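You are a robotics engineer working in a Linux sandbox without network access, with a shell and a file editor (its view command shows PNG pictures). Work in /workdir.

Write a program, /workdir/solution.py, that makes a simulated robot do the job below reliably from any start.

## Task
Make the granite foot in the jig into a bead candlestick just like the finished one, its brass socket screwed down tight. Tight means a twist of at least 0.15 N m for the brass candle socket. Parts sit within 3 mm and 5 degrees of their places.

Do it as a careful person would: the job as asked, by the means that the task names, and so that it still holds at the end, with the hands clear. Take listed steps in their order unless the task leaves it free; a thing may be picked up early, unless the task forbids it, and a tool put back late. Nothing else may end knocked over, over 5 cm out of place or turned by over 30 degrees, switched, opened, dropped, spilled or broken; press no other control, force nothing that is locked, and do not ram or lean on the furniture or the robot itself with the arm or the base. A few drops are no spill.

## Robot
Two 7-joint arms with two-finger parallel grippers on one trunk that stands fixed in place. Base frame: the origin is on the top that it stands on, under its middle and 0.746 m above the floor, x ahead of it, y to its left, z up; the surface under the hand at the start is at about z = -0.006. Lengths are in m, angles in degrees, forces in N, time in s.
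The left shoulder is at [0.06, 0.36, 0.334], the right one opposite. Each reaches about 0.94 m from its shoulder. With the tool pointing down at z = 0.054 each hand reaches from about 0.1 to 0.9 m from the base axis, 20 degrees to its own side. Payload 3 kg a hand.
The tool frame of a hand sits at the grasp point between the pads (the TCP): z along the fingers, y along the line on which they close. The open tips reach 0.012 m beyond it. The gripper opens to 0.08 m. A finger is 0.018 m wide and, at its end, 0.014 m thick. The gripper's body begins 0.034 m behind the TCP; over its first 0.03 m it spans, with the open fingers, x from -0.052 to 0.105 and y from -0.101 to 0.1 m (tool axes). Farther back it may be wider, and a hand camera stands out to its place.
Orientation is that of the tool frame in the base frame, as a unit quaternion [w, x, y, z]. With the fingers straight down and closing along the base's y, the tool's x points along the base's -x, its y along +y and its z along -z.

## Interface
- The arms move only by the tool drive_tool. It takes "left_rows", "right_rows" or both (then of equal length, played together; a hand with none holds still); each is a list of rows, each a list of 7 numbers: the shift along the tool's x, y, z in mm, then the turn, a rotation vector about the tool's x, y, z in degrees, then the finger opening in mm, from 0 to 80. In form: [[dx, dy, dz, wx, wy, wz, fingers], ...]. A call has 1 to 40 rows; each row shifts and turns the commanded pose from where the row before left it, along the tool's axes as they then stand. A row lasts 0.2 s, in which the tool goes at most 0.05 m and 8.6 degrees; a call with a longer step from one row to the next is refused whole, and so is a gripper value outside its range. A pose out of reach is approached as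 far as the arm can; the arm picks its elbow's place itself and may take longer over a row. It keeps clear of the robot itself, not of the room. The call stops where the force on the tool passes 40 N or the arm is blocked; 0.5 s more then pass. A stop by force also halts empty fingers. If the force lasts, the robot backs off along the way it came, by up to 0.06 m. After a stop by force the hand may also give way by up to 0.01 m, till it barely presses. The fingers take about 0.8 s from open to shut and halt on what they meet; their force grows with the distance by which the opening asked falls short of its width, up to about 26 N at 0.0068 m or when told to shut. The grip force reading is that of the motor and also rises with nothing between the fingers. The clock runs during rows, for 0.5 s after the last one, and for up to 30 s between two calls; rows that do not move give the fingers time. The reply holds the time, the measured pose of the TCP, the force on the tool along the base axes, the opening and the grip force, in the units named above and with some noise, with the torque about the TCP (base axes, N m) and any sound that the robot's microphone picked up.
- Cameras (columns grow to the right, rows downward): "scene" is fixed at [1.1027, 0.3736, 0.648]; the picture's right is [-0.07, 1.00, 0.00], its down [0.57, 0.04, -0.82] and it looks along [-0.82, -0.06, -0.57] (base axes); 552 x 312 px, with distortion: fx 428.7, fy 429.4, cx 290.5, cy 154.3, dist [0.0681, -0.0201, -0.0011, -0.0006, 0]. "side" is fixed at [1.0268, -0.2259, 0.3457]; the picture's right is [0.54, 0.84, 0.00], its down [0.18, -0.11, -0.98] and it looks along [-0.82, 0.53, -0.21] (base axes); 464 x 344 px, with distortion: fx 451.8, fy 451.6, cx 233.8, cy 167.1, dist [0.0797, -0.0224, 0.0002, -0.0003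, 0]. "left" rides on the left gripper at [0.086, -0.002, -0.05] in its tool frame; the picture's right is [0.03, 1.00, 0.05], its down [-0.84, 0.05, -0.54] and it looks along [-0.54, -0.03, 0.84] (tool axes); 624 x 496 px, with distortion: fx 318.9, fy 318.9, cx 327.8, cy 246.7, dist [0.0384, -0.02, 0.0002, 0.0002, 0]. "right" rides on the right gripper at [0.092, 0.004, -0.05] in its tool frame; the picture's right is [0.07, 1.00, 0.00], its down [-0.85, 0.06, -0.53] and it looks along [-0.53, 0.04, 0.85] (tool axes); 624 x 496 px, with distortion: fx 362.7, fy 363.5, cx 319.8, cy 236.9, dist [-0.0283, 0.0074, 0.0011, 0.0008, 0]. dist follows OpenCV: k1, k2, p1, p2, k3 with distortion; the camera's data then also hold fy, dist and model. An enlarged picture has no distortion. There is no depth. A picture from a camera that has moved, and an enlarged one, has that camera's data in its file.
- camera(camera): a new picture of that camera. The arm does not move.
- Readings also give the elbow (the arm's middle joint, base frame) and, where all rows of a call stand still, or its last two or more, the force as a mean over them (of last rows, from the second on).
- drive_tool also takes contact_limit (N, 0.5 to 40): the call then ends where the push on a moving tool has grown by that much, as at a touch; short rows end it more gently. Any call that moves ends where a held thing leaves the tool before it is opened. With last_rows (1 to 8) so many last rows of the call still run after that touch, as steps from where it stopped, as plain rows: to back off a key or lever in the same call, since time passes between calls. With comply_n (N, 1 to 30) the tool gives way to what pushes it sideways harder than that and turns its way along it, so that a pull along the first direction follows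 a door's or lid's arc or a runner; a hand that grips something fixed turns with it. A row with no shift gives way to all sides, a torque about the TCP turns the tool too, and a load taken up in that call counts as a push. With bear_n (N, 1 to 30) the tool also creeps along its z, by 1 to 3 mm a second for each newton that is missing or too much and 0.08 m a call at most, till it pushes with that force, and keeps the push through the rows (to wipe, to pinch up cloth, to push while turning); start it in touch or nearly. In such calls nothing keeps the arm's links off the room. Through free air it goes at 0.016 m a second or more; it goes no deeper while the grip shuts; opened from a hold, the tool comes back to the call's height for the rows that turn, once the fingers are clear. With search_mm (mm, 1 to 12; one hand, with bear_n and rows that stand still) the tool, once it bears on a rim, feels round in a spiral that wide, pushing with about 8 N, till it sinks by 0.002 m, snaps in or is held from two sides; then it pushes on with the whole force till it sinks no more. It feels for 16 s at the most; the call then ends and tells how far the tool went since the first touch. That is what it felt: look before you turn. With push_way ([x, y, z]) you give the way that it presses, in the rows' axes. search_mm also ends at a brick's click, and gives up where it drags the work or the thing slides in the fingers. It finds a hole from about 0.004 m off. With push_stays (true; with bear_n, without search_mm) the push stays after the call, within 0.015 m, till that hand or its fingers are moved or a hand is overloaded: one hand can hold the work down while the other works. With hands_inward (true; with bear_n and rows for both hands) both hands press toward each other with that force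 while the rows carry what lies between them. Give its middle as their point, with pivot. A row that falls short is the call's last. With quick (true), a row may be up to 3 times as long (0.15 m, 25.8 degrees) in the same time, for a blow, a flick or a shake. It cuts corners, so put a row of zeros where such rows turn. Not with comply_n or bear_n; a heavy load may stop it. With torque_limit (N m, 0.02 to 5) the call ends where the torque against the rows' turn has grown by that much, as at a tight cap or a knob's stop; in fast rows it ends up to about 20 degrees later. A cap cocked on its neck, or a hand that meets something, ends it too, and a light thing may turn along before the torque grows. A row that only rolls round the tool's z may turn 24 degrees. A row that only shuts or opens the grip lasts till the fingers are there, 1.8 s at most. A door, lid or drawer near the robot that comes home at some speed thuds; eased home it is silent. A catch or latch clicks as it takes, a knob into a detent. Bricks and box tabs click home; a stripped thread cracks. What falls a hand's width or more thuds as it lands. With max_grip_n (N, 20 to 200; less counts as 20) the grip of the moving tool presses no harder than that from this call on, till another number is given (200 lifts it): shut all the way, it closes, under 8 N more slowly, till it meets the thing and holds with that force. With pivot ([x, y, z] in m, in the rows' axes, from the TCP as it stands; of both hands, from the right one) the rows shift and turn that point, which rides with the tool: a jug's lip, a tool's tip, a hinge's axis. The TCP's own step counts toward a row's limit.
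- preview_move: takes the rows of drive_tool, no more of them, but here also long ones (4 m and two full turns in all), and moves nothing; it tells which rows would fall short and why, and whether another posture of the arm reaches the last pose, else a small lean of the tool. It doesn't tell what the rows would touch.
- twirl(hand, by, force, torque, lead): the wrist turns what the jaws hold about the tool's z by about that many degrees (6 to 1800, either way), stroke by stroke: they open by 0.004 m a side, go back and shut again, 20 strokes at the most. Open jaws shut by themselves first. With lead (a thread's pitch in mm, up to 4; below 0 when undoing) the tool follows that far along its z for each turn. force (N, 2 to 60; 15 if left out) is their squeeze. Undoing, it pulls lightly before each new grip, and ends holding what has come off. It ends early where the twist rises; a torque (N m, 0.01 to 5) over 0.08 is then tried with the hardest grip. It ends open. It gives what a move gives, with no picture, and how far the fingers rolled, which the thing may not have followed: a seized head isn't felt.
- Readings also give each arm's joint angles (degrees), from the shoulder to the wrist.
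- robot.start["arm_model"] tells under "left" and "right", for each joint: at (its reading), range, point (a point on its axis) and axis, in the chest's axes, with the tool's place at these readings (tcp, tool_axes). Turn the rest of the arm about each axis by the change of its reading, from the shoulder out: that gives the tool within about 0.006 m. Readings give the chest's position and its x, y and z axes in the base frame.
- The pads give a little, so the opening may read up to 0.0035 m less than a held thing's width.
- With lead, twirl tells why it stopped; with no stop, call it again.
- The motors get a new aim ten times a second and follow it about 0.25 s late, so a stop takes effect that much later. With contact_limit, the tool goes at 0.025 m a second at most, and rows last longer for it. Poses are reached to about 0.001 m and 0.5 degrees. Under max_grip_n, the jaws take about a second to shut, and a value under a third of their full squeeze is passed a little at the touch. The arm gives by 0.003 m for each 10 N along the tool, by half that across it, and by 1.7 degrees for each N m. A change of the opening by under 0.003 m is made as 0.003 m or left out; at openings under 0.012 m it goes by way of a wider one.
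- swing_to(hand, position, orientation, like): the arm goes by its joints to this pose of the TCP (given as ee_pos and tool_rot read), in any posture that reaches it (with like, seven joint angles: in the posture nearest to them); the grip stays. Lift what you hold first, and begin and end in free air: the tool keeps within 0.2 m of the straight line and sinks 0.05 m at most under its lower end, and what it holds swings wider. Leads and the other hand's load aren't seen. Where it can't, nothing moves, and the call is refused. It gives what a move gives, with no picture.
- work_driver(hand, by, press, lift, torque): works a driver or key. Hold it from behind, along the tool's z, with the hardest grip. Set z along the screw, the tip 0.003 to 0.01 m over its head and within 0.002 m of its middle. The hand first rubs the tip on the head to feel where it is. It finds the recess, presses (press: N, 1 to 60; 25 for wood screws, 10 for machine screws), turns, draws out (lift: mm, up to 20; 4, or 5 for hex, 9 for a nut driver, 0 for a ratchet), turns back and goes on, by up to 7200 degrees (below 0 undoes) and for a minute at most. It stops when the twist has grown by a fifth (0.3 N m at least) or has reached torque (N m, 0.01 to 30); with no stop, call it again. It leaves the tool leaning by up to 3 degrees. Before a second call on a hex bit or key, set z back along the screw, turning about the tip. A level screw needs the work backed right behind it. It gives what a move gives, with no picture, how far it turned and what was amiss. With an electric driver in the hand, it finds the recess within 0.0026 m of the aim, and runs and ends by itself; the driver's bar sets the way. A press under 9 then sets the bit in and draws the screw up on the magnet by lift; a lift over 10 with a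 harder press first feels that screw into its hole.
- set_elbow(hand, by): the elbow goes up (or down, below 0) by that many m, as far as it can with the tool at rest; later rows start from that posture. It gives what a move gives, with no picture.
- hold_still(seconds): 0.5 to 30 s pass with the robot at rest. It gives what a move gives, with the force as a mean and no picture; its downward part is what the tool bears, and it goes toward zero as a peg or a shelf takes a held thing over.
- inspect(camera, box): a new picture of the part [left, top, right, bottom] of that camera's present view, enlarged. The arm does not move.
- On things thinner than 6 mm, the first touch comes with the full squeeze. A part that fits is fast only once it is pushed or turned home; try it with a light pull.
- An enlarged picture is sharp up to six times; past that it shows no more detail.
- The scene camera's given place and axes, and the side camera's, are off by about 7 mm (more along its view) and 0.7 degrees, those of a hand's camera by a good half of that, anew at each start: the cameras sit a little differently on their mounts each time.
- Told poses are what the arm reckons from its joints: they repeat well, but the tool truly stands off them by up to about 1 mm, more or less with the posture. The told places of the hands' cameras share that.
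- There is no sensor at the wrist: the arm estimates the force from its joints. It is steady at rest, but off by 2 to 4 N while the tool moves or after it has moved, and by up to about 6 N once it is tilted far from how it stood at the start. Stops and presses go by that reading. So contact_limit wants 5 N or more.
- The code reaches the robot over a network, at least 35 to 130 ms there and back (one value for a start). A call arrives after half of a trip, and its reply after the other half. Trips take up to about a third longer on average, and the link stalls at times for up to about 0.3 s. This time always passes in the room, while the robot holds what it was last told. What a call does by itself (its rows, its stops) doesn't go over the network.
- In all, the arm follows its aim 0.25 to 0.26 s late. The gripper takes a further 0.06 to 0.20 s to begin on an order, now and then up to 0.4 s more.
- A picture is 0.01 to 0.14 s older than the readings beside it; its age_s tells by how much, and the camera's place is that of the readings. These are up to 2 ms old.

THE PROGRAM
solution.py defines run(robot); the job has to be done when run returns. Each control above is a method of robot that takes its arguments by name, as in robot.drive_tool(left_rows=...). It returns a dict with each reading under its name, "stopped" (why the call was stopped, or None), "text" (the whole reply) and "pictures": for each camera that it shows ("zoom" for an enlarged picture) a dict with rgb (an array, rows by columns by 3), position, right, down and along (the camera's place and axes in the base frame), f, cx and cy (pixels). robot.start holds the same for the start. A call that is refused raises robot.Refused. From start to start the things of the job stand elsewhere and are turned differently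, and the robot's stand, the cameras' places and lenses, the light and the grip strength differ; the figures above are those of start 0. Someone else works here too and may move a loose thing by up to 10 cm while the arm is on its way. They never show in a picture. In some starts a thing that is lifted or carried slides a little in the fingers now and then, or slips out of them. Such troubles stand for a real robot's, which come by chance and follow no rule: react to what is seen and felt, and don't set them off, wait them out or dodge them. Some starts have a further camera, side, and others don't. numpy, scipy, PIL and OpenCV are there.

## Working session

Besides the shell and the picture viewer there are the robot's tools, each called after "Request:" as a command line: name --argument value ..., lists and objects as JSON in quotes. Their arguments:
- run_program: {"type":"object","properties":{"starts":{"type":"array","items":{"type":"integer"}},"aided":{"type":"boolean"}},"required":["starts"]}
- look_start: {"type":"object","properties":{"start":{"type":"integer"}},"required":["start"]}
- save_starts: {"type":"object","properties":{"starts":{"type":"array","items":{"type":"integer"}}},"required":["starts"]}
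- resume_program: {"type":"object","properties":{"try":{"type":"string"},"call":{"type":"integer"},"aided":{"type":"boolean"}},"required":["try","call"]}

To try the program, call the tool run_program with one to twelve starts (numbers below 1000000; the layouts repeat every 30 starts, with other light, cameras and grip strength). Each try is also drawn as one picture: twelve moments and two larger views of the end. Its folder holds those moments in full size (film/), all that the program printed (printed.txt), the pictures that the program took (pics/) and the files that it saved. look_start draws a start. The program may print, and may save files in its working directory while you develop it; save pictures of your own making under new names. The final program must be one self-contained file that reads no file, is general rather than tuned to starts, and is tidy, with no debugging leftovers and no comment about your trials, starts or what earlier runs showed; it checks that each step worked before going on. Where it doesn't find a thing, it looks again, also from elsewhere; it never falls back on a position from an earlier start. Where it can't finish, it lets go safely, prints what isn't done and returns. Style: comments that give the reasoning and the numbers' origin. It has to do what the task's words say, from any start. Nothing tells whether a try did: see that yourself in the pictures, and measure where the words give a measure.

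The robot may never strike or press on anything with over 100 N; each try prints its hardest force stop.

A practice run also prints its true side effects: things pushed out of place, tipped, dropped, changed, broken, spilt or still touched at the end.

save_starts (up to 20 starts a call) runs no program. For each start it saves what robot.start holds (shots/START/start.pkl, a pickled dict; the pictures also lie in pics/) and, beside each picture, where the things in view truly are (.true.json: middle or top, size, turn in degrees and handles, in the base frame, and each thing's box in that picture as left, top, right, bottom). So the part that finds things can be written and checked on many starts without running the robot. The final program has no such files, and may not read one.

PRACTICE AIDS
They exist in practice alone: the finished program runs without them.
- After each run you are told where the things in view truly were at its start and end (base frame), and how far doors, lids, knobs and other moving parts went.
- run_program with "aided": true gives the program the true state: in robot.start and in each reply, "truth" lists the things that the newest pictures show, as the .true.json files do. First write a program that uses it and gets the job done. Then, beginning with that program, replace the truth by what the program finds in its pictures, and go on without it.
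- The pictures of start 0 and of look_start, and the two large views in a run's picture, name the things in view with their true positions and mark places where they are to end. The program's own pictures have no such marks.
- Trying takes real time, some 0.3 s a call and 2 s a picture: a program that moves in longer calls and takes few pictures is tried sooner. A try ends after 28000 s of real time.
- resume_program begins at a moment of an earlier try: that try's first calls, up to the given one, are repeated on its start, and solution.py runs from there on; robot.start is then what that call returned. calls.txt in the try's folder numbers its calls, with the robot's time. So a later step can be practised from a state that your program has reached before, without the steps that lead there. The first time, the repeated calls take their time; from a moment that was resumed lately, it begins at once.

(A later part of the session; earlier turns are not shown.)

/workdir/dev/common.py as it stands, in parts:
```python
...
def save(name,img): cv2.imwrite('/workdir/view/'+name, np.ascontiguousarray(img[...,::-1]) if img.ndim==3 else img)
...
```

View /workdir/runs/063_start226/film.png

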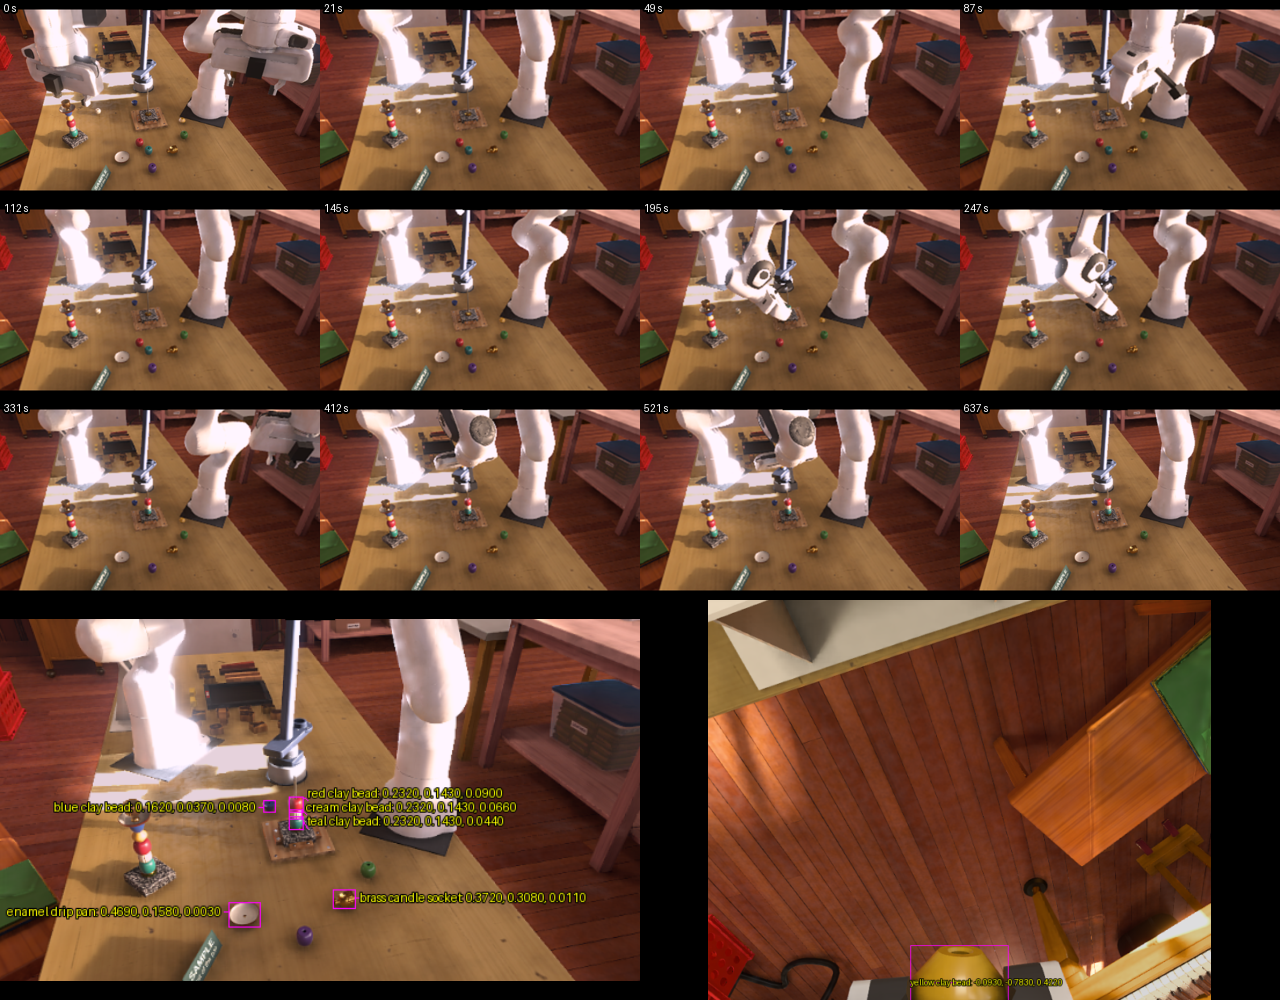

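```bash
cd /workdir && ls runs/063_start226 runs/063_start226/pics | head -120 | tr '\n' ' '; echo; sed -n '195,300p' runs/063_start226/calls.txt | cut -c1-150; sed -n '/def free_spots/,/# Threading/p' src/60_job.py
```

```text
runs/063_start226: calls.txt film film.png pics printed.txt solution.py  runs/063_start226/pics: 000_left.json 000_left.png 000_right.json 000_right.png 000_scene.json 000_scene.png 000_side.json 000_side.png 001_left.json 001_left.png 002_right.json 002_right.png 003_scene.json 003_scene.png 010_zoom.json 010_zoom.png 011_zoom.json 011_zoom.png 012_zoom.json 012_zoom.png 013_zoom.json 013_zoom.png 019_zoom.json 019_zoom.png 020_zoom.json 020_zoom.png 021_zoom.json 021_zoom.png 022_zoom.json 022_zoom.png 025_zoom.json 025_zoom.png 026_zoom.json 026_zoom.png 028_zoom.json 028_zoom.png 029_zoom.json 029_zoom.png 031_zoom.json 031_zoom.png 032_zoom.json 032_zoom.png 042_zoom.json 042_zoom.png 043_zoom.json 043_zoom.png 044_zoom.json 044_zoom.png 045_zoom.json 045_zoom.png 047_zoom.json 047_zoom.png 048_zoom.json 048_zoom.png 049_zoom.json 049_zoom.png 050_zoom.json 050_zoom.png 053_zoom.json 053_zoom.png 054_zoom.json 054_zoom.png 056_zoom.json 056_zoom.png 057_zoom.json 057_zoom.png 059_zoom.json 059_zoom.png 060_zoom.json 060_zoom.png 064_zoom.json 064_zoom.png 065_zoom.json 065_zoom.png 067_zoom.json 067_zoom.png 068_zoom.json 068_zoom.png 071_zoom.json 071_zoom.png 072_zoom.json 072_zoom.png 075_zoom.json 075_zoom.png 076_zoom.json 076_zoom.png 080_zoom.json 080_zoom.png 081_zoom.json 081_zoom.png 082_zoom.json 082_zoom.png 092_zoom.json 092_zoom.png 093_zoom.json 093_zoom.png 094_zoom.json 094_zoom.png 098_zoom.json 098_zoom.png 109_zoom.json 109_zoom.png 112_zoom.json 112_zoom.png 113_zoom.json 113_zoom.png 114_zoom.json 114_zoom.png 115_zoom.json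 115_zoom.png 116_zoom.json 
195 307.9 s inspect
196 309.9 s swing_to
197 310.0 s inspect
198 310.0 s inspect
199 310.1 s inspect
200 310.2 s inspect
201 311.9 s inspect
202 331.2 s swing_to
203 333.8 s swing_to
204 335.8 s swing_to
205 337.5 s swing_to
206 340.0 s swing_to
207 342.0 s swing_to
208 344.4 s swing_to
209 346.0 s swing_to
210 346.1 s preview_move
211 349.4 s drive_tool
212 349.4 s inspect
213 350.9 s drive_tool
214 354.4 s drive_tool
215 356.1 s drive_tool
216 358.7 s drive_tool
217 360.6 s swing_to
218 360.6 s preview_move
219 360.7 s inspect
220 362.2 s drive_tool
221 362.4 s inspect
222 362.7 s inspect
223 364.4 s drive_tool
224 367.0 s drive_tool
225 368.1 s drive_tool
226 369.3 s drive_tool
227 371.2 s drive_tool
228 373.8 s drive_tool
229 375.9 s swing_to
230 376.0 s preview_move
231 376.1 s inspect
232 377.8 s drive_tool
233 377.9 s inspect
234 378.3 s inspect
235 380.0 s drive_tool
236 382.6 s drive_tool
237 383.7 s drive_tool
238 384.9 s drive_tool
239 386.8 s drive_tool
240 389.4 s drive_tool
241 391.4 s swing_to
242 391.5 s preview_move
243 391.5 s inspect
244 393.1 s drive_tool
245 393.1 s inspect
246 393.5 s inspect
247 395.3 s drive_tool
248 397.9 s drive_tool
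249 399.1 s drive_tool
250 400.2 s drive_tool
251 402.2 s drive_tool
252 404.7 s drive_tool
253 406.8 s swing_to
254 406.8 s preview_move
255 406.9 s inspect
256 408.7 s drive_tool
257 408.7 s inspect
258 409.1 s inspect
259 412.4 s swing_to
260 412.5 s preview_move
261 412.6 s inspect
262 414.3 s drive_tool
263 414.4 s inspect
264 414.8 s inspect
265 416.5 s drive_tool
266 419.1 s drive_tool
267 420.2 s drive_tool
268 421.4 s drive_tool
269 423.6 s drive_tool
270 426.1 s drive_tool
271 426.2 s inspect
272 435.7 s inspect
273 445.0 s inspect
274 454.7 s inspect
275 464.8 s inspect
276 475.0 s inspect
277 485.1 s inspect
278 494.7 s inspect
279 504.3 s inspect
280 513.1 s inspect
281 521.2 s inspect
282 531.3 s inspect
283 540.8 s inspect
284 548.4 s inspect
285 556.3 s inspect
286 564.0 s inspect
287 571.4 s inspect
288 579.7 s inspect
289 587.9 s inspect
290 596.0 s inspect
291 604.5 s inspect
292 612.3 s inspect
293 619.6 s inspect
294 631.2 s swing_to
295 634.4 s swing_to
296 636.7 s swing_to
    def free_spots(self):
        """The best free places to pick a part up from again, each with the share of plain grips that are easy there.
        Only places between things that have been seen on the table are surely on it."""
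        bench = self.bench
        blocks = bench.blocks(self.held.name) + TRUNK_BLOCKS + BASE_PLATES
        things = np.array([block.middle for block in blocks] + bench.ever_taken)
        spots = at_height(bench.middle, bench.table) + shifts_within(0.03, 0.36)
        spots = np.vstack([spots[Delaunay(things[:, :2]).find_simplex(spots[:, :2]) >= 0], bench.ever_taken])
        balls = np.column_stack([spots, np.zeros(len(spots))])
        gaps = np.min([block.gap(balls) - 0.4 * min(block.top, 0.2) for block in blocks]
                      + [apart(spots, ball) - 0.03 for ball in bench.wide_clutter], 0)
        rooms = [bench.room(hand, tool_with(self.held), self.held.name) for hand in HANDS]
        grips, rated = grid_points(range(0, 360, 30), (0, 40)), []
        for gap, spot in well_apart(zip(gaps, spots), 0.06)[:16]:
            if gap >= min(gaps.max(), 0.04):
                options = [Option(room, line(spot + 0.08 * UP, spot + 0.02 * UP, tool_rotation(*grip)), detail=index)
                           for room in rooms for index, grip in enumerate(grips)]
                easy = itertools.takewhile(lambda option: option.cost < 3, self.rig.workable(options, afresh=True))
                rated.append((len({option.detail for option in easy}) / len(grips), spot))
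        return well_apart(rated, 0.06)[:5]

    def put_down(self):
        """Set the part on a free place, the same way up as it was picked up."""
        rig, bench = self.rig, self.bench
        with contextlib.suppress(Setback):      # failing that, the table is found by touch
            self.look_at_held()
        held, lay, yaws = self.held, bench.loose[self.held.name], range(0, 360, 30)
        room = bench.room(self.hand, tool_with(held), held.name, bench.wide_clutter)
        if abs(lay.axis[2]) > 0.95:
            rotations = [rotation_for(held.axis, lay.axis, yaw) for yaw in yaws]
        else:
            rotations = [turn(UP, yaw) @ self.gripped_with for yaw in yaws]
        options = []
        for (ease, spot), rotation in itertools.product(self.free_spots(), rotations):
            turned = held.moved(0, rotation)
            position = spot - at_height(turned.middle, -turned.reach(-UP))
            # If the part has slid, the hand may be first at the table; then it lets go just over it.
            short = max(depth_below(rotation, room.tool) - turned.reach(-UP), 0)
            if short < 0.02:
                poses = line(position + (short + HOVER) * UP, position + short * UP, rotation)
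                options.append(Option(room, poses, 10 * (1 - ease) + 200 * short))
        position, rotation = bench.go(options, f"put the {held.name} part down").poses[-1]
        if rig.feel(self.hand, position - MM * UP, rotation) > 0.012:
            raise Setback(f"something is in the way where the {held.name} part was to be put down")
        bench.loose[held.name] = held.moved(*rig.pose(self.hand))
        self.release()
        bench.leave()

    # Threading
```

```bash
cd /workdir && python - <<'E'
from PIL import Image, ImageDraw
ids=[212,219,221,222,231,233,234,243,245,246,255,257,258,261,263,264,271]
W=320
im=Image.new('RGB',(W*6,W*3))
for k,i in enumerate(ids):
    p=Image.open(f'runs/063_start226/pics/{i:03d}_zoom.png').convert('RGB'); p.thumbnail((W,W))
    ImageDraw.Draw(p).text((4,4),str(i),fill=(0,255,0))
    im.paste(p,((k%6)*W,(k//6)*W))
im.save('/tmp/m.png')
E
cat runs/063_start226/pics/222_zoom.json; cat src/40_rig.py
```

```text
# ---------------------------------------------------------------------------
# Driving the robot
# ---------------------------------------------------------------------------

OPEN = 0.08
GRIP_N = 20             # the lightest grip there is; it holds every part
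NO_LIMIT = 200          # lifts that limit
TOUCH_N = 7             # just over the error of the force reading on a moving arm
RESTING = np.array([-110, -20, 0, 125, 0, 75, -45.0])   # hand high up, behind its own side
LOOK_DOWN = 33          # the tool's tilt at which its camera looks straight down

# Edges of one finger pad that its camera sees, as (x, y beyond the pad's face, z) in mm.
PAD_EDGES = MM * np.array([
    [(8.7, 9.3, -4.4), (8.7, 9.3, 7.0)], [(8.7, 0.8, -5.4), (8.7, 8.3, -5.4)], [(8.7, -0.2, -4.9), (8.7, -0.2, 0.6)],
    [(8.2, -0.2, -5.4), (3.3, -0.2, -5.4)], [(-8.2, -0.2, -5.4), (-3.3, -0.2, -5.4)],
    [(-8.7, 0.3, -5.4), (-8.7, 6.8, -5.4)], [(7.3, 0.8, 11.0), (7.3, 8.3, 11.0)], [(8.2, -0.2, 1.1), (3.3, -0.2, 1.1)],
    [(8.2, -0.2, 5.7), (3.3, -0.2, 5.7)], [(-8.7, -0.2, -4.9), (-8.7, -0.2, 0.6)]])


def cover_fingers(view, position, rotation, width):
    pad = grid_points([-9.2, 9.2], [-0.7, 14.5], [-6, 11.3])
    shank = np.vstack([grid_points([-9.2, 9.2], [9, 16], [-5]), grid_points([-11, 11], [6, 28], [-34])])
    for corners, side in itertools.product((pad, shank), (-1, 1)):
        view.cover(position + (corners * MM + [0, width / 2, 0]) * [1, side, 1] @ rotation.T)


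@dataclass
class Option:
    """One way to do a step: the arm gets to the first pose and goes on through the others by rows.
    Where that pose is too hemmed in for a swing, the hand comes down to it from a height above."""
    room: Surroundings
    poses: list
    cost: float = 0.0
    detail: object = None
    then: tuple = ()            # poses for what follows the step
    above: float = 0.0
    joints: np.ndarray = None   # where the swing ends

    @property
    def hand(self):
        return self.room.hand

    def whole_way(self):
        position, rotation = self.poses[0]
        down = line(position + self.above * UP, position, rotation)[:-1] if self.above else []
        return [*down, *self.poses, *self.then]


def line(first, last, rotation):
    """Poses along a straight way, near enough together for the clearance checks."""
    count = int(np.linalg.norm(last - first) / 0.02) + 2
    return [(position, rotation) for position in np.linspace(first, last, count)]


def strain(hand, joints):
    """Cost of postures near a joint's end, near a singularity or with upper arm or forearm twisted."""
    near_end = np.maximum(1 - np.minimum(joints - JOINT_LOW, JOINT_HIGH - joints) / 20, 0)
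    weakest = np.linalg.svd(jacobians(link_frames(hand, joints)), compute_uv=False)[:, -1]
    twisted = np.abs(joints[:, [2, 4]]) / [62, 115]
    return (4 * near_end ** 2).sum(1) + 4 * np.maximum(1 - weakest / 0.07, 0) ** 2 + (twisted / 2 + twisted ** 4).sum(1)


def tightness(gap):
    return 4 * np.maximum(1 - gap / 0.015, 0) ** 2


class Rig:
    """The robot with its newest readings, its cameras' corrections and safe moves."""

    def __init__(self, robot):
        self.robot = robot
        self.reading = robot.start
        self.opening = {hand: OPEN for hand in HANDS}
        self.mount_error = {hand: np.zeros(6) for hand in HANDS}
        self.rng = np.random.default_rng(0)
        self.last_goal = RESTING
        self.unlucky = np.zeros((0, 7))     # postures from which a step has failed
        self.mounted = {}       # each hand's camera in its tool frame
        for hand in HANDS:
            position, rotation = self.pose(hand)
            view = self.mounted[hand] = View(robot.camera(camera=hand)["pictures"][hand])
            view.eye, view.axes = (view.eye - position) @ rotation, view.axes @ rotation

    def pose(self, hand):
        w, x, y, z = self.reading[f"{hand}_tool_rot"]
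        return np.array(self.reading[f"{hand}_ee_pos"], float), Rotation.from_quat([x, y, z, w]).as_matrix()

    def joints(self, hand):
        return np.array(self.reading[f"{hand}_joint angles"], float)

    def width(self, hand):
        return self.reading[f"{hand}_width"]

    def twist(self, hand):
        return self.reading[f"{hand}_ft_torque"][2]

    def holds(self, hand):
        return self.width(hand) > 0.008 and self.reading[f"{hand}_gripper_force"] > GRIP_N / 4

    def call(self, control, **arguments):
        """Run a control that moves the robot. Returns why it was stopped, or None."""
        holding = [hand for hand in HANDS if self.holds(hand)]
        try:
            self.reading = getattr(self.robot, control)(**arguments)
        except self.robot.Refused as refusal:
            raise Setback(f"{control} was refused: {refusal}") from None
        if any(self.opening[hand] == 0 and not self.holds(hand) for hand in holding):
            raise Slipped
        return self.reading["stopped"]

    # Straight moves

    def rows(self, hand, poses, speed):
        rows = []
        position, rotation = self.pose(hand)
        for goal, goal_rotation in poses:
            twist = Rotation.from_matrix(rotation.T @ goal_rotation).as_rotvec(degrees=True)
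            count = int(max(np.linalg.norm(goal - position) / (0.2 * speed), np.linalg.norm(twist) / 8)) + 1
            for _ in range(count):
                rows.append([*(goal - position) @ rotation / count / MM, *twist / count, self.opening[hand] / MM])
                rotation = rotation @ Rotation.from_rotvec(twist / count, degrees=True).as_matrix()
            position = goal
        return {f"{hand}_rows": np.array(rows).tolist()}

    def can_follow(self, room, poses):
        """Whether rows get through these poses from the posture that the arm really has now."""
        track, _ = follow(room.hand, self.joints(room.hand), poses)
        try:
            preview = self.robot.preview_move(**self.rows(room.hand, poses, 1.0))
        except self.robot.Refused:
            return False
        return "fall short" not in preview["text"] and room.link_gap(track[0]).min() > 2 * MM - ELBOW_DOUBT

    def move(self, hand, position, rotation, speed=0.05, via=()):
        """A move through free air, straight or by way of other poses."""
        if stopped := self.call("drive_tool", **self.rows(hand, [*via, (position, rotation)], speed)):
            raise Setback(f"the {hand} hand was stopped: {stopped}")
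        if np.linalg.norm(self.pose(hand)[0] - position) > 4 * MM:
            raise Setback(f"the {hand} hand fell short of its aim")

    def feel(self, hand, position, rotation, speed=0.025):
        """A slow straight move that ends at a touch. Returns the distance that was left."""
        self.call("drive_tool", contact_limit=TOUCH_N, **self.rows(hand, [(position, rotation)], speed))
        return np.linalg.norm(self.pose(hand)[0] - position)

    def feel_for_hole(self, hand):
        """Bear down lightly and feel round in a small spiral till the held part has sunk home."""
        down = -UP @ self.pose(hand)[1]
        self.call("drive_tool", bear_n=TOUCH_N, search_mm=2, push_way=down.tolist(), **{f"{hand}_rows": [[0] * 7] * 3})

    def roll_to(self, hand, position, rotation):
        """Roll about the fingers' own direction, for which rows may be three times as long."""
        roll = Rotation.from_matrix(self.pose(hand)[1].T @ rotation).as_rotvec(degrees=True)[2]
        count = int(abs(roll) / 23) + 1
        self.call("drive_tool", **{f"{hand}_rows": [[0, 0, 0, 0, 0, roll / count, self.opening[hand] / MM]] * count})
        self.move(hand, position, rotation)

    def fingers(self, hand, opening, limit=GRIP_N):
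        self.opening[hand] = min(opening, OPEN)
        self.call("drive_tool", max_grip_n=limit, **{f"{hand}_rows": [[0] * 6 + [float(self.opening[hand] / MM)]] * 2})

    # Swings

    def weigh(self, option, afresh):
        """Check an option in ever dearer stages. Each yields it with its cost so far; the last with its posture."""
        yield option
        hand, room, (position, rotation) = option.hand, option.room, option.poses[0]
        heights = (0, 0.04, 0.08, 0.12, 0.16) if len(option.poses) > 1 else (0,)
        if room.hand_gap(option.poses) < 2 * MM:
            return
        for above in heights:
            if room.hand_gap([(position + above * UP, rotation)], OWN_GAP) > 0.012:
                break
        else:
            return
        poses = replace(option, above=above).whole_way()
        gap = room.hand_gap(poses)
        if gap < 2 * MM:
            return
        yield (option := replace(option, above=above, cost=option.cost + tightness(gap) + 5 * above))

        joints = postures_for(hand, *poses[0])
        if not len(joints):
            return
        failures = (joint_distance(joints[:, None], self.unlucky) < 2 * ALIKE).sum(1)
        distances = 0 if afresh else joint_distance(joints, self.joints(hand))
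        costs = option.cost + strain(hand, joints) + 1.5 * failures + distances / 150
        yield replace(option, cost=costs.min())

        order = np.argsort(costs)[::2]
        order = order[room.link_gap(joints[order]) > 2 * MM][:12]
        if not len(order):
            return
        track, through = follow(hand, joints[order], poses)
        gaps = room.link_gap(track.reshape(-1, 7)).reshape(len(order), -1).min(1)
        costs = costs[order] + tightness(gaps) + np.maximum(strain(hand, track[:, -1]) - strain(hand, track[:, 0]), 0)
        costs[~through | (gaps < 2 * MM)] = np.inf
        if np.isfinite(costs.min()):
            yield replace(option, cost=costs.min(), joints=joints[order[costs.argmin()]])

    def workable(self, options, afresh=False):
        """The options that the arm can follow without touching anything, best first, with their postures.
        The way from the present posture counts too, unless the options are weighed afresh for later.
        A stage only adds cost, so an option's next stage can wait till it is the cheapest."""
        stages = heapq.merge(*(self.weigh(option, afresh) for option in options), key=lambda option: option.cost)
        return (option for option in stages if option.joints is not None)

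    def travel(self, room, goal):
        """Swing along a free way. A leg that is refused or ends in another posture is shunned from then on."""
        hand, shunned, self.last_goal = room.hand, [], goal
        while len(shunned) < 4 and all(joint_distance(posture, goal) > 1 for posture in shunned):
            way = find_way(room, self.joints(hand), goal, shunned, self.rng)
            missed = next((posture for posture in short_legs(hand, way) if not self.swing(hand, posture)), None)
            if missed is None:
                return
            shunned.append(missed)
        raise Setback(f"the {hand} arm would not swing there")

    def swing(self, hand, joints):
        """Returns whether the arm got to this posture."""
        tool = link_frames(hand, joints)[0, 6]
        quaternion = np.roll(Rotation.from_matrix(tool[:3, :3]).as_quat(), 1)
        try:
            stopped = self.call("swing_to", hand=hand, position=tool[:3, 3].tolist(),
                                orientation=quaternion.tolist(), like=joints.tolist())
        except Setback:
            return False
        if stopped:
            raise Setback(f"the {hand} arm was stopped on its way: {stopped}")
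        return joint_distance(self.joints(hand), joints) < ALIKE

    # Pictures

    def enlarged(self, hand, low, high):
        """Only enlarged pictures are used: they are sharper and truer in colour than plain ones."""
        box = [int(value) for value in (*low, *high)]
        view = View(self.robot.inspect(camera=hand, box=box)["pictures"]["zoom"], self.mount_error[hand])
        cover_fingers(view, *self.pose(hand), self.width(hand))
        return view

    def close_up(self, hand, point, reach):
        """An enlarged picture of what lies within reach of a point."""
        position, rotation = self.pose(hand)
        camera, point = self.mounted[hand], (point - position) @ rotation
        corners = camera.project(point + reach * np.vstack([camera.axes, -camera.axes]))
        share = np.clip((np.ptp(corners, axis=0) / camera.size).max(), 1 / 6, 0.9)      # sharp up to six times
        low = np.clip(camera.project(point) - share * camera.size / 2, 0, (1 - share) * camera.size)
        return self.enlarged(hand, low, low + share * camera.size)

    def quarters(self, hand):
        """The whole field of view as four overlapping enlargements."""
        size = self.mounted[hand].size
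        return [self.enlarged(hand, corner * size, (corner + 0.56) * size)
                for corner in np.array(list(itertools.product((0, 0.44), repeat=2)))]

    def viewpoint(self, hand, target, distance, yaw, tilt):
        """The pose with this yaw and tilt whose camera has the target in the middle of its picture."""
        camera, rotation = self.mounted[hand], tool_rotation(yaw, tilt)
        return target - rotation @ (camera.eye + distance * camera.axes[2]), rotation

    def calibrate(self, hand, before, after):
        """The told pose of a hand camera is off by more than a bead's bore forgives.

        The finger pads, at known places close by, show how it is shifted. How it is tilted
        shows far off: before and after are pictures from one place with the hand turned round."""
        edges = {}
        for opening in (0.024, 0.05, OPEN):
            self.fingers(hand, opening)
            position, rotation = self.pose(hand)
            for side in (-1, 1):
                lines = position + (PAD_EDGES + [0, self.width(hand) / 2, 0]) * [1, side, 1] @ rotation.T
                edges[self.close_up(hand, lines[1].mean(0), 0.018)] = (
                    np.linspace(lines[:, 0], lines[:, 1], 8).reshape(-1, 3),
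                    np.tile(unit(lines[:, 1] - lines[:, 0]), (8, 1)))

        def fit_pads(first):
            def place(x, points, view):
                shift, rotation = (first + x)[:3], Rotation.from_rotvec((first + x)[3:]).as_matrix()
                return view.eye + ((points - view.eye) @ view.axes.T - shift) @ rotation @ view.axes

            def model(x, view):
                in_picture = view.holds(view.project(place(x, edges[view][0], view)))
                return [values[in_picture] for values in edges[view]]

            spread = [4 * MM] * 3 + [1e-8, 1e-8, 0.01]
            x, found = fit_edges(edges, model, place, spread, narrowing(0.6 * MM, 0.07 * MM))
            return first + x, found

        shifts = shifts_within(0.5 * MM, 12 * MM, 6 * MM) * [1, 1, 3]      # it is off most along its view
        scores = sum(agreement(view, points, outline_in(view, points, tangents)[1], -shifts @ view.axes, 3.0).mean(1)
                     for view, (points, tangents) in edges.items())
        error, found = max((fit_pads(np.r_[shift, 0, 0, 0]) for shift in shifts[np.argsort(-scores)[:12:3]]),
                           key=lambda fit: fit[1])
        marks = [(pair, common_features(*pair)) for pair in itertools.product(before, after)]
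        if found < SEEN or sum(pixels.shape[1] for _, pixels in marks) < 20:
            raise Setback(f"the {hand} camera shows too little to be checked")

        def tilted(tilt):
            """The error with this tilt, taken about the pads so that they stay where they are seen."""
            return error + np.r_[np.cross([*tilt, 0], self.mounted[hand].axes @ self.mounted[hand].eye), tilt, 0]

        def mismatch(tilt):
            for view in before + after:
                view.correct(tilted(tilt))
            return np.vstack([a.on_level(pixels[0], 0) - b.on_level(pixels[1], 0) for (a, b), pixels in marks]).ravel()

        tilt = least_squares(mismatch, [0, 0], loss="soft_l1", f_scale=0.3 * MM, gtol=None).x
        self.mount_error[hand] = fit_pads(tilted(tilt))[0]Traceback (most recent call last):
  File "<stdin>", line 6, in <module>
    fp = builtins.open(filename, "rb")
FileNotFoundError: [Errno 2] No such file or directory: 'runs/063_start226/pics/219_zoom.png'
cat: runs/063_start226/pics/222_zoom.json: No such file or directory
```

View /tmp/m.png

```text
The path /tmp/m.png does not exist. Please provide a valid path.
```

```bash
cd /workdir && ls runs/063_start226/pics | grep png | tail -30 | tr '\n' ' '; ls runs/063_start226/film; cat src/50_bench.py
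```

```text
280_zoom.png 289_zoom.png 291_zoom.png 292_zoom.png 296_zoom.png 298_zoom.png 299_zoom.png 306_zoom.png 307_zoom.png 309_zoom.png 310_zoom.png 311_zoom.png 313_zoom.png 314_zoom.png 315_zoom.png 317_zoom.png 318_zoom.png 319_zoom.png 321_zoom.png 322_zoom.png 323_zoom.png 324_zoom.png 326_zoom.png 327_zoom.png 328_zoom.png 329_zoom.png 331_zoom.png 332_zoom.png 333_zoom.png 334_zoom.png 00_0s.png
01_21s.png
02_49s.png
03_87s.png
04_112s.png
05_145s.png
06_195s.png
07_247s.png
08_331s.png
09_412s.png
10_521s.png
11_637s.png


# ---------------------------------------------------------------------------
# The bench: what stands where, and looking to find out
# ---------------------------------------------------------------------------

SURVEY_HEIGHT = 0.56    # from here a hand camera shows about a metre of the table
NEAR_HEIGHT = 0.43      # the lowest at which the hand passes over everything
WORK_RADIUS = 0.49      # round the jig; the job's things stand within it, other jobs' beyond
NO_BALLS = np.zeros((0, 4))
ANY_PART = np.array([(0, 0, 0.0045, 0.031)])    # a ball round whichever part is between the pads


def other(hand):
    return HANDS[hand == "left"]


class Bench:
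    def __init__(self, rig):
        self.rig = rig
        scene = View(rig.robot.camera(camera="scene")["pictures"]["scene"])
        aim = scene.on_level(scene.middle, 0)       # the scene camera is aimed roughly at the work
        self.middle = np.clip(aim, [0.25, -0.55, 0], [0.45, 0.55, 0])
        self.patches = []           # nothing is surveyed yet, so the arms stay high
        self.table = 0.0
        self.scale = 1.0
        self.post = None            # the collar and rod of the foot in the jig
        self.jig_yaw = 0.0
        self.sample = None          # the pan and socket of the finished candlestick
        self.sample_yaw = 0.0
        self.loose = {}             # parts on the table, as last seen
        self.ever_taken = []        # all the places where parts have been seen
        self.clutter = NO_BALLS     # other things near the part last looked for
        self.wide_clutter = None    # and all round the jig
        self.guessed = []           # places of doubtful matches that have been tried
        self.stack = []             # parts on the rod
        self.hand = None            # the hand at work
        self.way_out = []           # the places by which it gets free again

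    # Getting about

    def plate(self):
        return Block(self.post.middle, self.table + PLATE_HEIGHT * self.scale,
                     half=(PLATE_HALF * self.scale,) * 2, yaw=self.jig_yaw)

    def candlestick_blocks(self):
        if not self.patches:
            return []
        foot, sample = self.post.at(0), self.sample
        slab, cleat = SLAB_HALF * self.scale, CLEAT_REACH * self.scale
        blocks = [Block(foot, foot[2], half=(slab, slab), yaw=self.jig_yaw),
                  Block(foot, foot[2] - 0.005, half=(cleat, 0.7 * slab), yaw=self.jig_yaw),
                  Block(foot, foot[2] - 0.005, half=(0.7 * slab, cleat), yaw=self.jig_yaw),
                  Block(foot, self.post.at(1)[2], THREAD.radius),
                  Block(sample.middle, self.table + 0.025, 0.004, (SLAB_HALF * sample.scale,) * 2, self.sample_yaw),
                  Block(sample.middle, sample.at(1)[2] + 0.005, 0.023),
                  Block(sample.middle, sample.middle[2], 0.036, bottom=sample.at(0)[2] - 0.005)]
        return blocks + [self.block_round(body) for body in self.stack]

    @staticmethod
    def block_round(body):
        upright = abs(body.axis[2]) > 0.95
        half_height = body.height / 2 if upright else body.radius
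        top, bottom = body.middle[2] + half_height, body.middle[2] - half_height
        if upright:
            return Block(body.middle, top, body.radius, bottom=bottom)
        yaw = np.degrees(np.arctan2(body.axis[1], body.axis[0]))
        return Block(body.middle, top, 0.004, (body.height / 2 - 0.003, body.radius - 0.004), yaw, bottom)

    def blocks(self, without=None):
        if not self.patches:
            return []
        parts = [self.block_round(body) for name, body in self.loose.items() if name != without]
        return self.candlestick_blocks() + [self.plate()] + parts

    def room(self, hand, tool=None, without=None, clutter=NO_BALLS, other_joints=RESTING):
        """The surroundings of one arm; as a rule the other one rests meanwhile."""
        frames = link_frames(other(hand), other_joints)
        links = LINK_BALLS[other(hand)] + [np.array([(0, 0, -0.07, 0.125)])]
        balls = np.vstack([TRUNK_BALLS, clutter, *(carried(frames[:, i], link)[0] for i, link in enumerate(links))])
        return Surroundings(hand, hand_balls(OPEN) if tool is None else tool, self.blocks(without),
                            balls, self.table, self.patches)

    def travel(self, hand, joints):
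        tool = np.vstack([hand_balls(self.rig.width(hand)), ANY_PART if self.rig.holds(hand) else NO_BALLS])
        self.rig.travel(self.room(hand, tool, other_joints=self.rig.joints(other(hand))), joints)

    def rest(self, hand):
        if np.abs(self.rig.joints(hand) - RESTING).max() > 15:
            self.travel(hand, RESTING)

    def go(self, options, purpose):
        """Get to the first pose of the best option that turns out to be reachable."""
        self.leave()
        reason, failed = "no posture is clear", []
        untried = (option for option in self.rig.workable(options)
                   if all(joint_distance(option.joints, joints) > ALIKE for joints in failed))
        for option in itertools.islice(untried, 8):
            try:
                self.rest(other(option.hand))
                self.travel(option.hand, option.joints)
                if len(option.poses) == 1 or self.rig.can_follow(option.room, option.whole_way()[1:]):
                    break
                reason = "the arm would not get through"
            except Setback as setback:
                reason = setback
            failed.append(option.joints)
            self.rig.unlucky = np.vstack([self.rig.unlucky, option.joints])
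        else:
            raise Setback(f"could not get into place to {purpose}: {reason}")
        self.hand, (position, rotation) = option.hand, option.poses[0]
        self.way_out = [position, position + option.above * UP]
        if option.above and self.rig.feel(option.hand, position, rotation) > 3 * MM:
            raise Setback(f"the hand touched something on its way to {purpose}")
        return option

    def leave(self):
        """Back up the way the hand came, till it is free to swing."""
        while self.way_out:
            (position, rotation), goal = self.rig.pose(self.hand), self.way_out.pop(0)
            try:
                if goal[2] > position[2] + 2 * MM:
                    self.rig.move(self.hand, goal, rotation, speed=0.035)
            except Slipped:     # that ends a move early
                self.way_out.insert(0, goal)
                raise

    # Looking

    def look_down(self, point, height, hands=HANDS, yaws=range(0, 360, 30), leeway=(0, 0.08, 0.16, 0.3)):
        """Put a camera over a point, or as near as it gets. Returns the hand and its yaw."""
        rooms = [self.room(hand) for hand in hands]
        for away in leeway:
            places = [at_height(point + away * heading(way), 0) for way in range(0, 360 if away else 1, 60)]
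            options = [Option(room, [self.rig.viewpoint(room.hand, place, height, yaw, LOOK_DOWN)],
                              self.sight_cost(point, place + height * UP), yaw)
                       for room in rooms for place in places for yaw in yaws]
            with contextlib.suppress(Setback):
                option = self.go(options, "look down")
                return option.hand, option.detail
        raise Setback("no camera gets over the place to be looked at")

    def from_two_sides(self, point, distance, slope=45, yaws=range(0, 360, 15)):
        """Aim a camera down this slope at a point from one side, then from another. Yields the hand each time.
        A little chance in the choice makes a second try look from elsewhere."""
        for _ in range(2):
            options = []
            for room, yaw, further in itertools.product(map(self.room, HANDS), yaws, (0, 0.08, 0.18)):
                pose = self.rig.viewpoint(room.hand, point, distance + further, yaw, LOOK_DOWN - 90 + slope)
                cost = 12 * further + self.sight_cost(point, pose[0]) + self.rig.rng.random()
                options.append(Option(room, [pose], cost, yaw))
            option = self.go(options, "look from the side")
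            yield option.hand
            yaws = [option.detail + side * more for side in (-1, 1) for more in range(60, 136, 15)]

    def sight_cost(self, point, eye):
        """High where the trunk or the sample stands in the line of sight."""
        line = np.array(ball_row(point + 0.06 * unit(eye - point), eye, 0.025, 15))
        blocks = TRUNK_BLOCKS + [block for block in self.candlestick_blocks() if apart(block.middle, point) > 0.03]
        return 10 * (min(ball_gap(line, TRUNK_BALLS), *(block.gap(line).min() for block in blocks)) < 0)

    def lookouts(self):
        """Places to look down from, nearest to the work first; together they show all that is in reach."""
        places = [*grid_points([0.2, 0.55], np.arange(-0.7, 0.71, 0.35), [0]),
                  *grid_points([-0.1], [-0.65, -0.18, 0.18, 0.65], [0])]
        return sorted(places, key=lambda place: apart(place, self.middle))

    # The first survey

    def check_cameras(self):
        """Calibrate both hand cameras over the work. Returns the pictures taken for it."""
        for hand in HANDS:
            position, rotation = self.rig.pose(hand)
            self.rig.move(hand, at_height(position, max(position[2], Surroundings.UNSEEN_HEIGHT + 0.05)), rotation)
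        views = []
        for hand in sorted(HANDS, key=lambda hand: -apart(SHOULDER[hand], self.middle)):
            for share in (0, 0.3, 0.6, 1):      # failing that, ever nearer to where this arm works at ease
                point = self.middle + share * (SHOULDER[hand] * [1, 0.5, 0] + [0.35, 0, 0] - self.middle)
                with contextlib.suppress(Setback):
                    _, yaw = self.look_down(point, SURVEY_HEIGHT, [hand], leeway=[0])
                    before = self.rig.quarters(hand)
                    self.look_down(point, SURVEY_HEIGHT, [hand], range(yaw + 120, yaw + 241, 30), leeway=[0])
                    after = self.rig.quarters(hand)
                    self.rig.calibrate(hand, before, after)
                    views += before + after
                    break
            else:
                raise Setback(f"the {hand} camera could not be checked")
        return views

    def find_candlesticks(self, views):
        """Find the bare foot and the finished candlestick; both stand on speckled slabs."""
        tried = []
        for lookout in self.lookouts():
            for place in granite_places(views):
                known = [body.middle for body in (self.post, self.sample) if body]
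                if (len(known) < 2 and all(apart(place, p) > 0.08 for p in known)
                        and sum(apart(place, p) < 0.04 for p in tried) < 2):
                    tried.append(place)
                    with contextlib.suppress(Setback):
                        self.examine(place)
            if self.post and self.sample:
                self.middle, self.patches = self.post.middle, [(self.post.middle, WORK_RADIUS)]
                return
            views = self.rig.quarters(self.look_down(lookout, SURVEY_HEIGHT)[0])
        raise Setback("did not find " + ("the finished candlestick" if self.post else "the foot in its jig"))

    def examine(self, place):
        """See whether a slab carries a bare rod, or a pan and a socket. The sample may be stouter or slimmer."""
        base, top = at_height(place, PLATE_HEIGHT + SLAB_HEIGHT), at_height(place, PAN_LEVEL + 0.014)
        low, high = zip(*[[self.rig.close_up(hand, point, 0.055) for point in (base, top)]
                          for hand in self.from_two_sides((base + top) / 2, 0.4)])
        crowns = [Body("sample", CROWN.stretched(factor), top, UP, 1.0) for factor in (0.91, 1, 1.1)]
        crown, finished = locate(high, crowns, 2 * MM, shifts_within(2 * MM, 0.028, 0.022), 8, grow=0.05)
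        post, bare = locate_post(low, high, base, 0.026)
        if bare > max(finished, SEEN):
            self.post = post
        elif finished > SEEN:
            self.sample = crown
            self.sample_yaw = square_yaw(low, [(at_height(crown.middle, SLAB_HEIGHT), SLAB_HALF * crown.scale)], 0.018)

    def measure_foot(self):
        """From close by, the collar gives the parts' scale and the table's height, and the jig's edges its turn."""
        base, tip = self.post.at(0), self.post.at(1)
        low, high, wide = zip(*[[self.rig.close_up(hand, *aim) for aim in ((base, 0.025), (tip, 0.025), (base, 0.09))]
                                for hand in self.from_two_sides(self.post.middle, 0.24)])
        post, found = locate_post(low, high, base, 0.008)
        if found < SEEN:
            raise Setback("the rod and its collar are not seen clearly")
        self.post, self.scale = post, post.scale
        self.table = post.at(0)[2] - (SLAB_HEIGHT + PLATE_HEIGHT) * post.scale
        plate = at_height(post.middle, self.plate().top), PLATE_HALF * post.scale
        self.jig_yaw = square_yaw(wide, [plate, (post.at(0), SLAB_HALF * post.scale)], 0)

    def read_candlestick(self, crown, level):
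        """From low down, so that the pan does not hide the top bead. A doubtful reading has to come three times."""
        middle, readings = at_height(crown.middle, level + 0.09), []
        for _ in range(5):
            views = [self.rig.close_up(hand, middle, 0.075) for hand in self.from_two_sides(middle, 0.28, slope=27)]
            beads, clear = read_beads(views, crown, level)
            readings.append([(bead.name, bead.axis[2]) for bead in beads])
            if clear or readings.count(readings[-1]) == 3:
                return beads
        raise Setback("not every bead of the candlestick is clear")

    # Loose parts

    def level_at(self, point):
        """Height of what a loose part lies on: the table or, if it rolled there, the jig's plate."""
        plate = self.plate()
        return plate.top if plate.gap(np.array([*at_height(point, self.table), 0])) < 0 else self.table

    def scan(self, place, height, wanted):
        """Look from above for the wanted part, and keep track of the others.
        Returns how sure its best match is, that match and the pictures."""
        hand, _ = self.look_down(place, height)
        views = self.rig.quarters(hand)
        for view, block in itertools.product(views, self.candlestick_blocks() + TRUNK_BLOCKS):
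            view.cover(block.corners())
        for name in SHAPES:
            known = self.loose.get(name)
            below = known and apart(known.middle, views[0].eye) < 0.25
            if name != wanted and (known and not below or name in [body.name for body in self.stack]):
                continue
            roughs = self.candidates(views, name)
            if below and name != wanted and any(apart(rough.middle, known.middle) < 0.01 for rough in roughs):
                body, found = known, SURE
            else:
                body, found = self.best_confirmed(hand, [known] * bool(below) + roughs[:5 if name == wanted else 2])
            if name == wanted:
                sighting = found, body, views
            if found >= SURE:
                self.note(body)
                for view in views:      # so that it is not taken for another part as well
                    view.cover(body.outline(view)[0])
        if self.wide_clutter is None:
            self.wide_clutter = self.clutter_in(views, self.middle, 0.4)
        return sighting

    def note(self, body):
        """Remember where a part lies; whatever was thought to lie there has gone."""
        self.loose = {name: old for name, old in self.loose.items() if apart(old.middle, body.middle) > 0.018}
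        self.loose[body.name] = body
        self.ever_taken.append(at_height(body.middle, self.table))

    def best_confirmed(self, hand, roughs):
        best = None, 0.0
        for rough in roughs:
            best = max(best, self.confirm(hand, rough), key=lambda fit: fit[1])
            if best[1] > SURE + 0.05:
                break
        return best

    def candidates(self, views, name):
        """Rough poses that a part may have in pictures from above, likeliest first."""
        rated, reach = [], max(0.4 * SHAPES[name].height, 0.009)    # a long part is roundest off its middle
        for view in views:
            for pixel in likely_pixels(view, name, self.scale):
                level = self.level_at(view.on_level(pixel, self.table + 0.015))
                guesses = resting_poses(name, self.scale, view, pixel, level, 20)
                score, body = next(matches([view], guesses, 1.5 * MM, shifts_within(1.5 * MM, reach)))
                rated.append((score * colour_match([view], body), body.middle, body))
        return [body for score, _, body in well_apart(rated, 0.02) if score > 0.12]

    def confirm(self, hand, rough):
        """A part's exact pose from a close-up, and how sure it is: not at all if another part fits better there."""
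        view = self.rig.close_up(hand, rough.middle, max(rough.radius, rough.height / 2) + 0.016)
        body, found, colour = self.fit_resting(view, rough.name, rough.middle)
        for name in WOOD_LIKE if rough.name in WOOD_LIKE else ():
            if name != rough.name and SEEN < found < 1.5 * SURE:
                rival, rival_found, rival_colour = self.fit_resting(view, name, body.middle)
                if rival_found * rival_colour > found * colour and apart(rival.middle, body.middle) < 0.015:
                    return body, 0.0
        return body, found

    def fit_resting(self, view, name, near):
        """The best resting pose near a place, the share of its outline found and the match of its colour.
        That share counts for less where the part is half hidden, too dark or far from the work."""
        guesses = resting_poses(name, self.scale, view, view.project(near), self.level_at(near), 10)
        body, found = locate([view], guesses, MM, shifts_within(MM, 0.012), 8, shift=(5, 5, 0), lean=3, grow=0.005)
        colour = colour_match([view], body)
        if name == "cream":     # its ribs blur its outline; to make up for that, it has to be white nearly all over
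            found, colour = found * np.interp(paleness(view, body), (1.3, 1.8), (0.5, 1.2)), colour ** 3
        found *= min(view.shows(body.outline(view)[0]).mean() / 0.8, 1) * (colour > RIGHT_COLOUR)
        found *= 1 if apart(body.middle, self.middle) < WORK_RADIUS else 0.7
        return replace(body, scale=self.scale), found, colour

    def find(self, name):
        """Look for a part from straight above where it was last seen, then all round the work.
        Only if a whole round shows no clear match is the best doubtful one tried, and none of those twice."""
        looks = [(place, SURVEY_HEIGHT) for place in [self.middle] + self.lookouts()]
        if name in self.loose:
            looks.insert(0, (self.loose[name].middle, NEAR_HEIGHT))
        best, body, views = SEEN, None, None
        for place, height in looks:
            with contextlib.suppress(Setback):
                found, match, pictures = self.scan(place, height, name)
                if found >= SURE or found > best and all(apart(match.middle, old) > 0.02 for old in self.guessed):
                    best, body, views = found, match, pictures
            if best >= SURE:
                break
        else:
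            if body is None or len(self.guessed) > 3:
                raise Missing(f"did not find the {name} part")
            self.guessed.append(body.middle)
        self.note(body)
        if height != NEAR_HEIGHT:
            with contextlib.suppress(Setback):
                _, _, views = self.scan(body.middle, NEAR_HEIGHT, name)
        del self.patches[1:]
        self.clutter = self.clutter_in(views, body.middle, 0.18)
        return self.loose.setdefault(name, body)

    def clutter_in(self, views, middle, reach):
        """Balls on whatever else may be in the hand's way: things darker than shade,
        or greener than wood as the sample's sign is."""
        cells = at_height(middle, self.table + 0.015) + shifts_within(0.01, reach)
        odd = np.zeros(len(cells), bool)
        for view in views:
            for block in self.blocks() + TRUNK_BLOCKS + BASE_PLATES:
                view.cover(replace(block, radius=block.radius + 0.008).corners())
            shown = view.shows(cells)
            red, green, blue = view.colours(cells[shown]).T + 5
            odd[shown] |= (red < 0.85 * green) | (red + green + blue < 0.35 * np.percentile(view.rgb.sum(2), 25))
        return np.column_stack([cells[odd] + 0.012 * UP, np.full(odd.sum(), 0.01)])
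```

```bash
cd /workdir && python - <<'E'
from PIL import Image, ImageDraw
import glob,os
fs=sorted(glob.glob('runs/063_start226/pics/*_zoom.png'))
fs=fs[-39:-21]
W=320
im=Image.new('RGB',(W*6,W*3))
for k,f in enumerate(fs):
    p=Image.open(f).convert('RGB'); p.thumbnail((W,W))
    ImageDraw.Draw(p).text((4,4),os.path.basename(f),fill=(0,255,0))
    im.paste(p,((k%6)*W,(k//6)*W))
im.save('/tmp/m.png')
E
```

```text
(no output)
```

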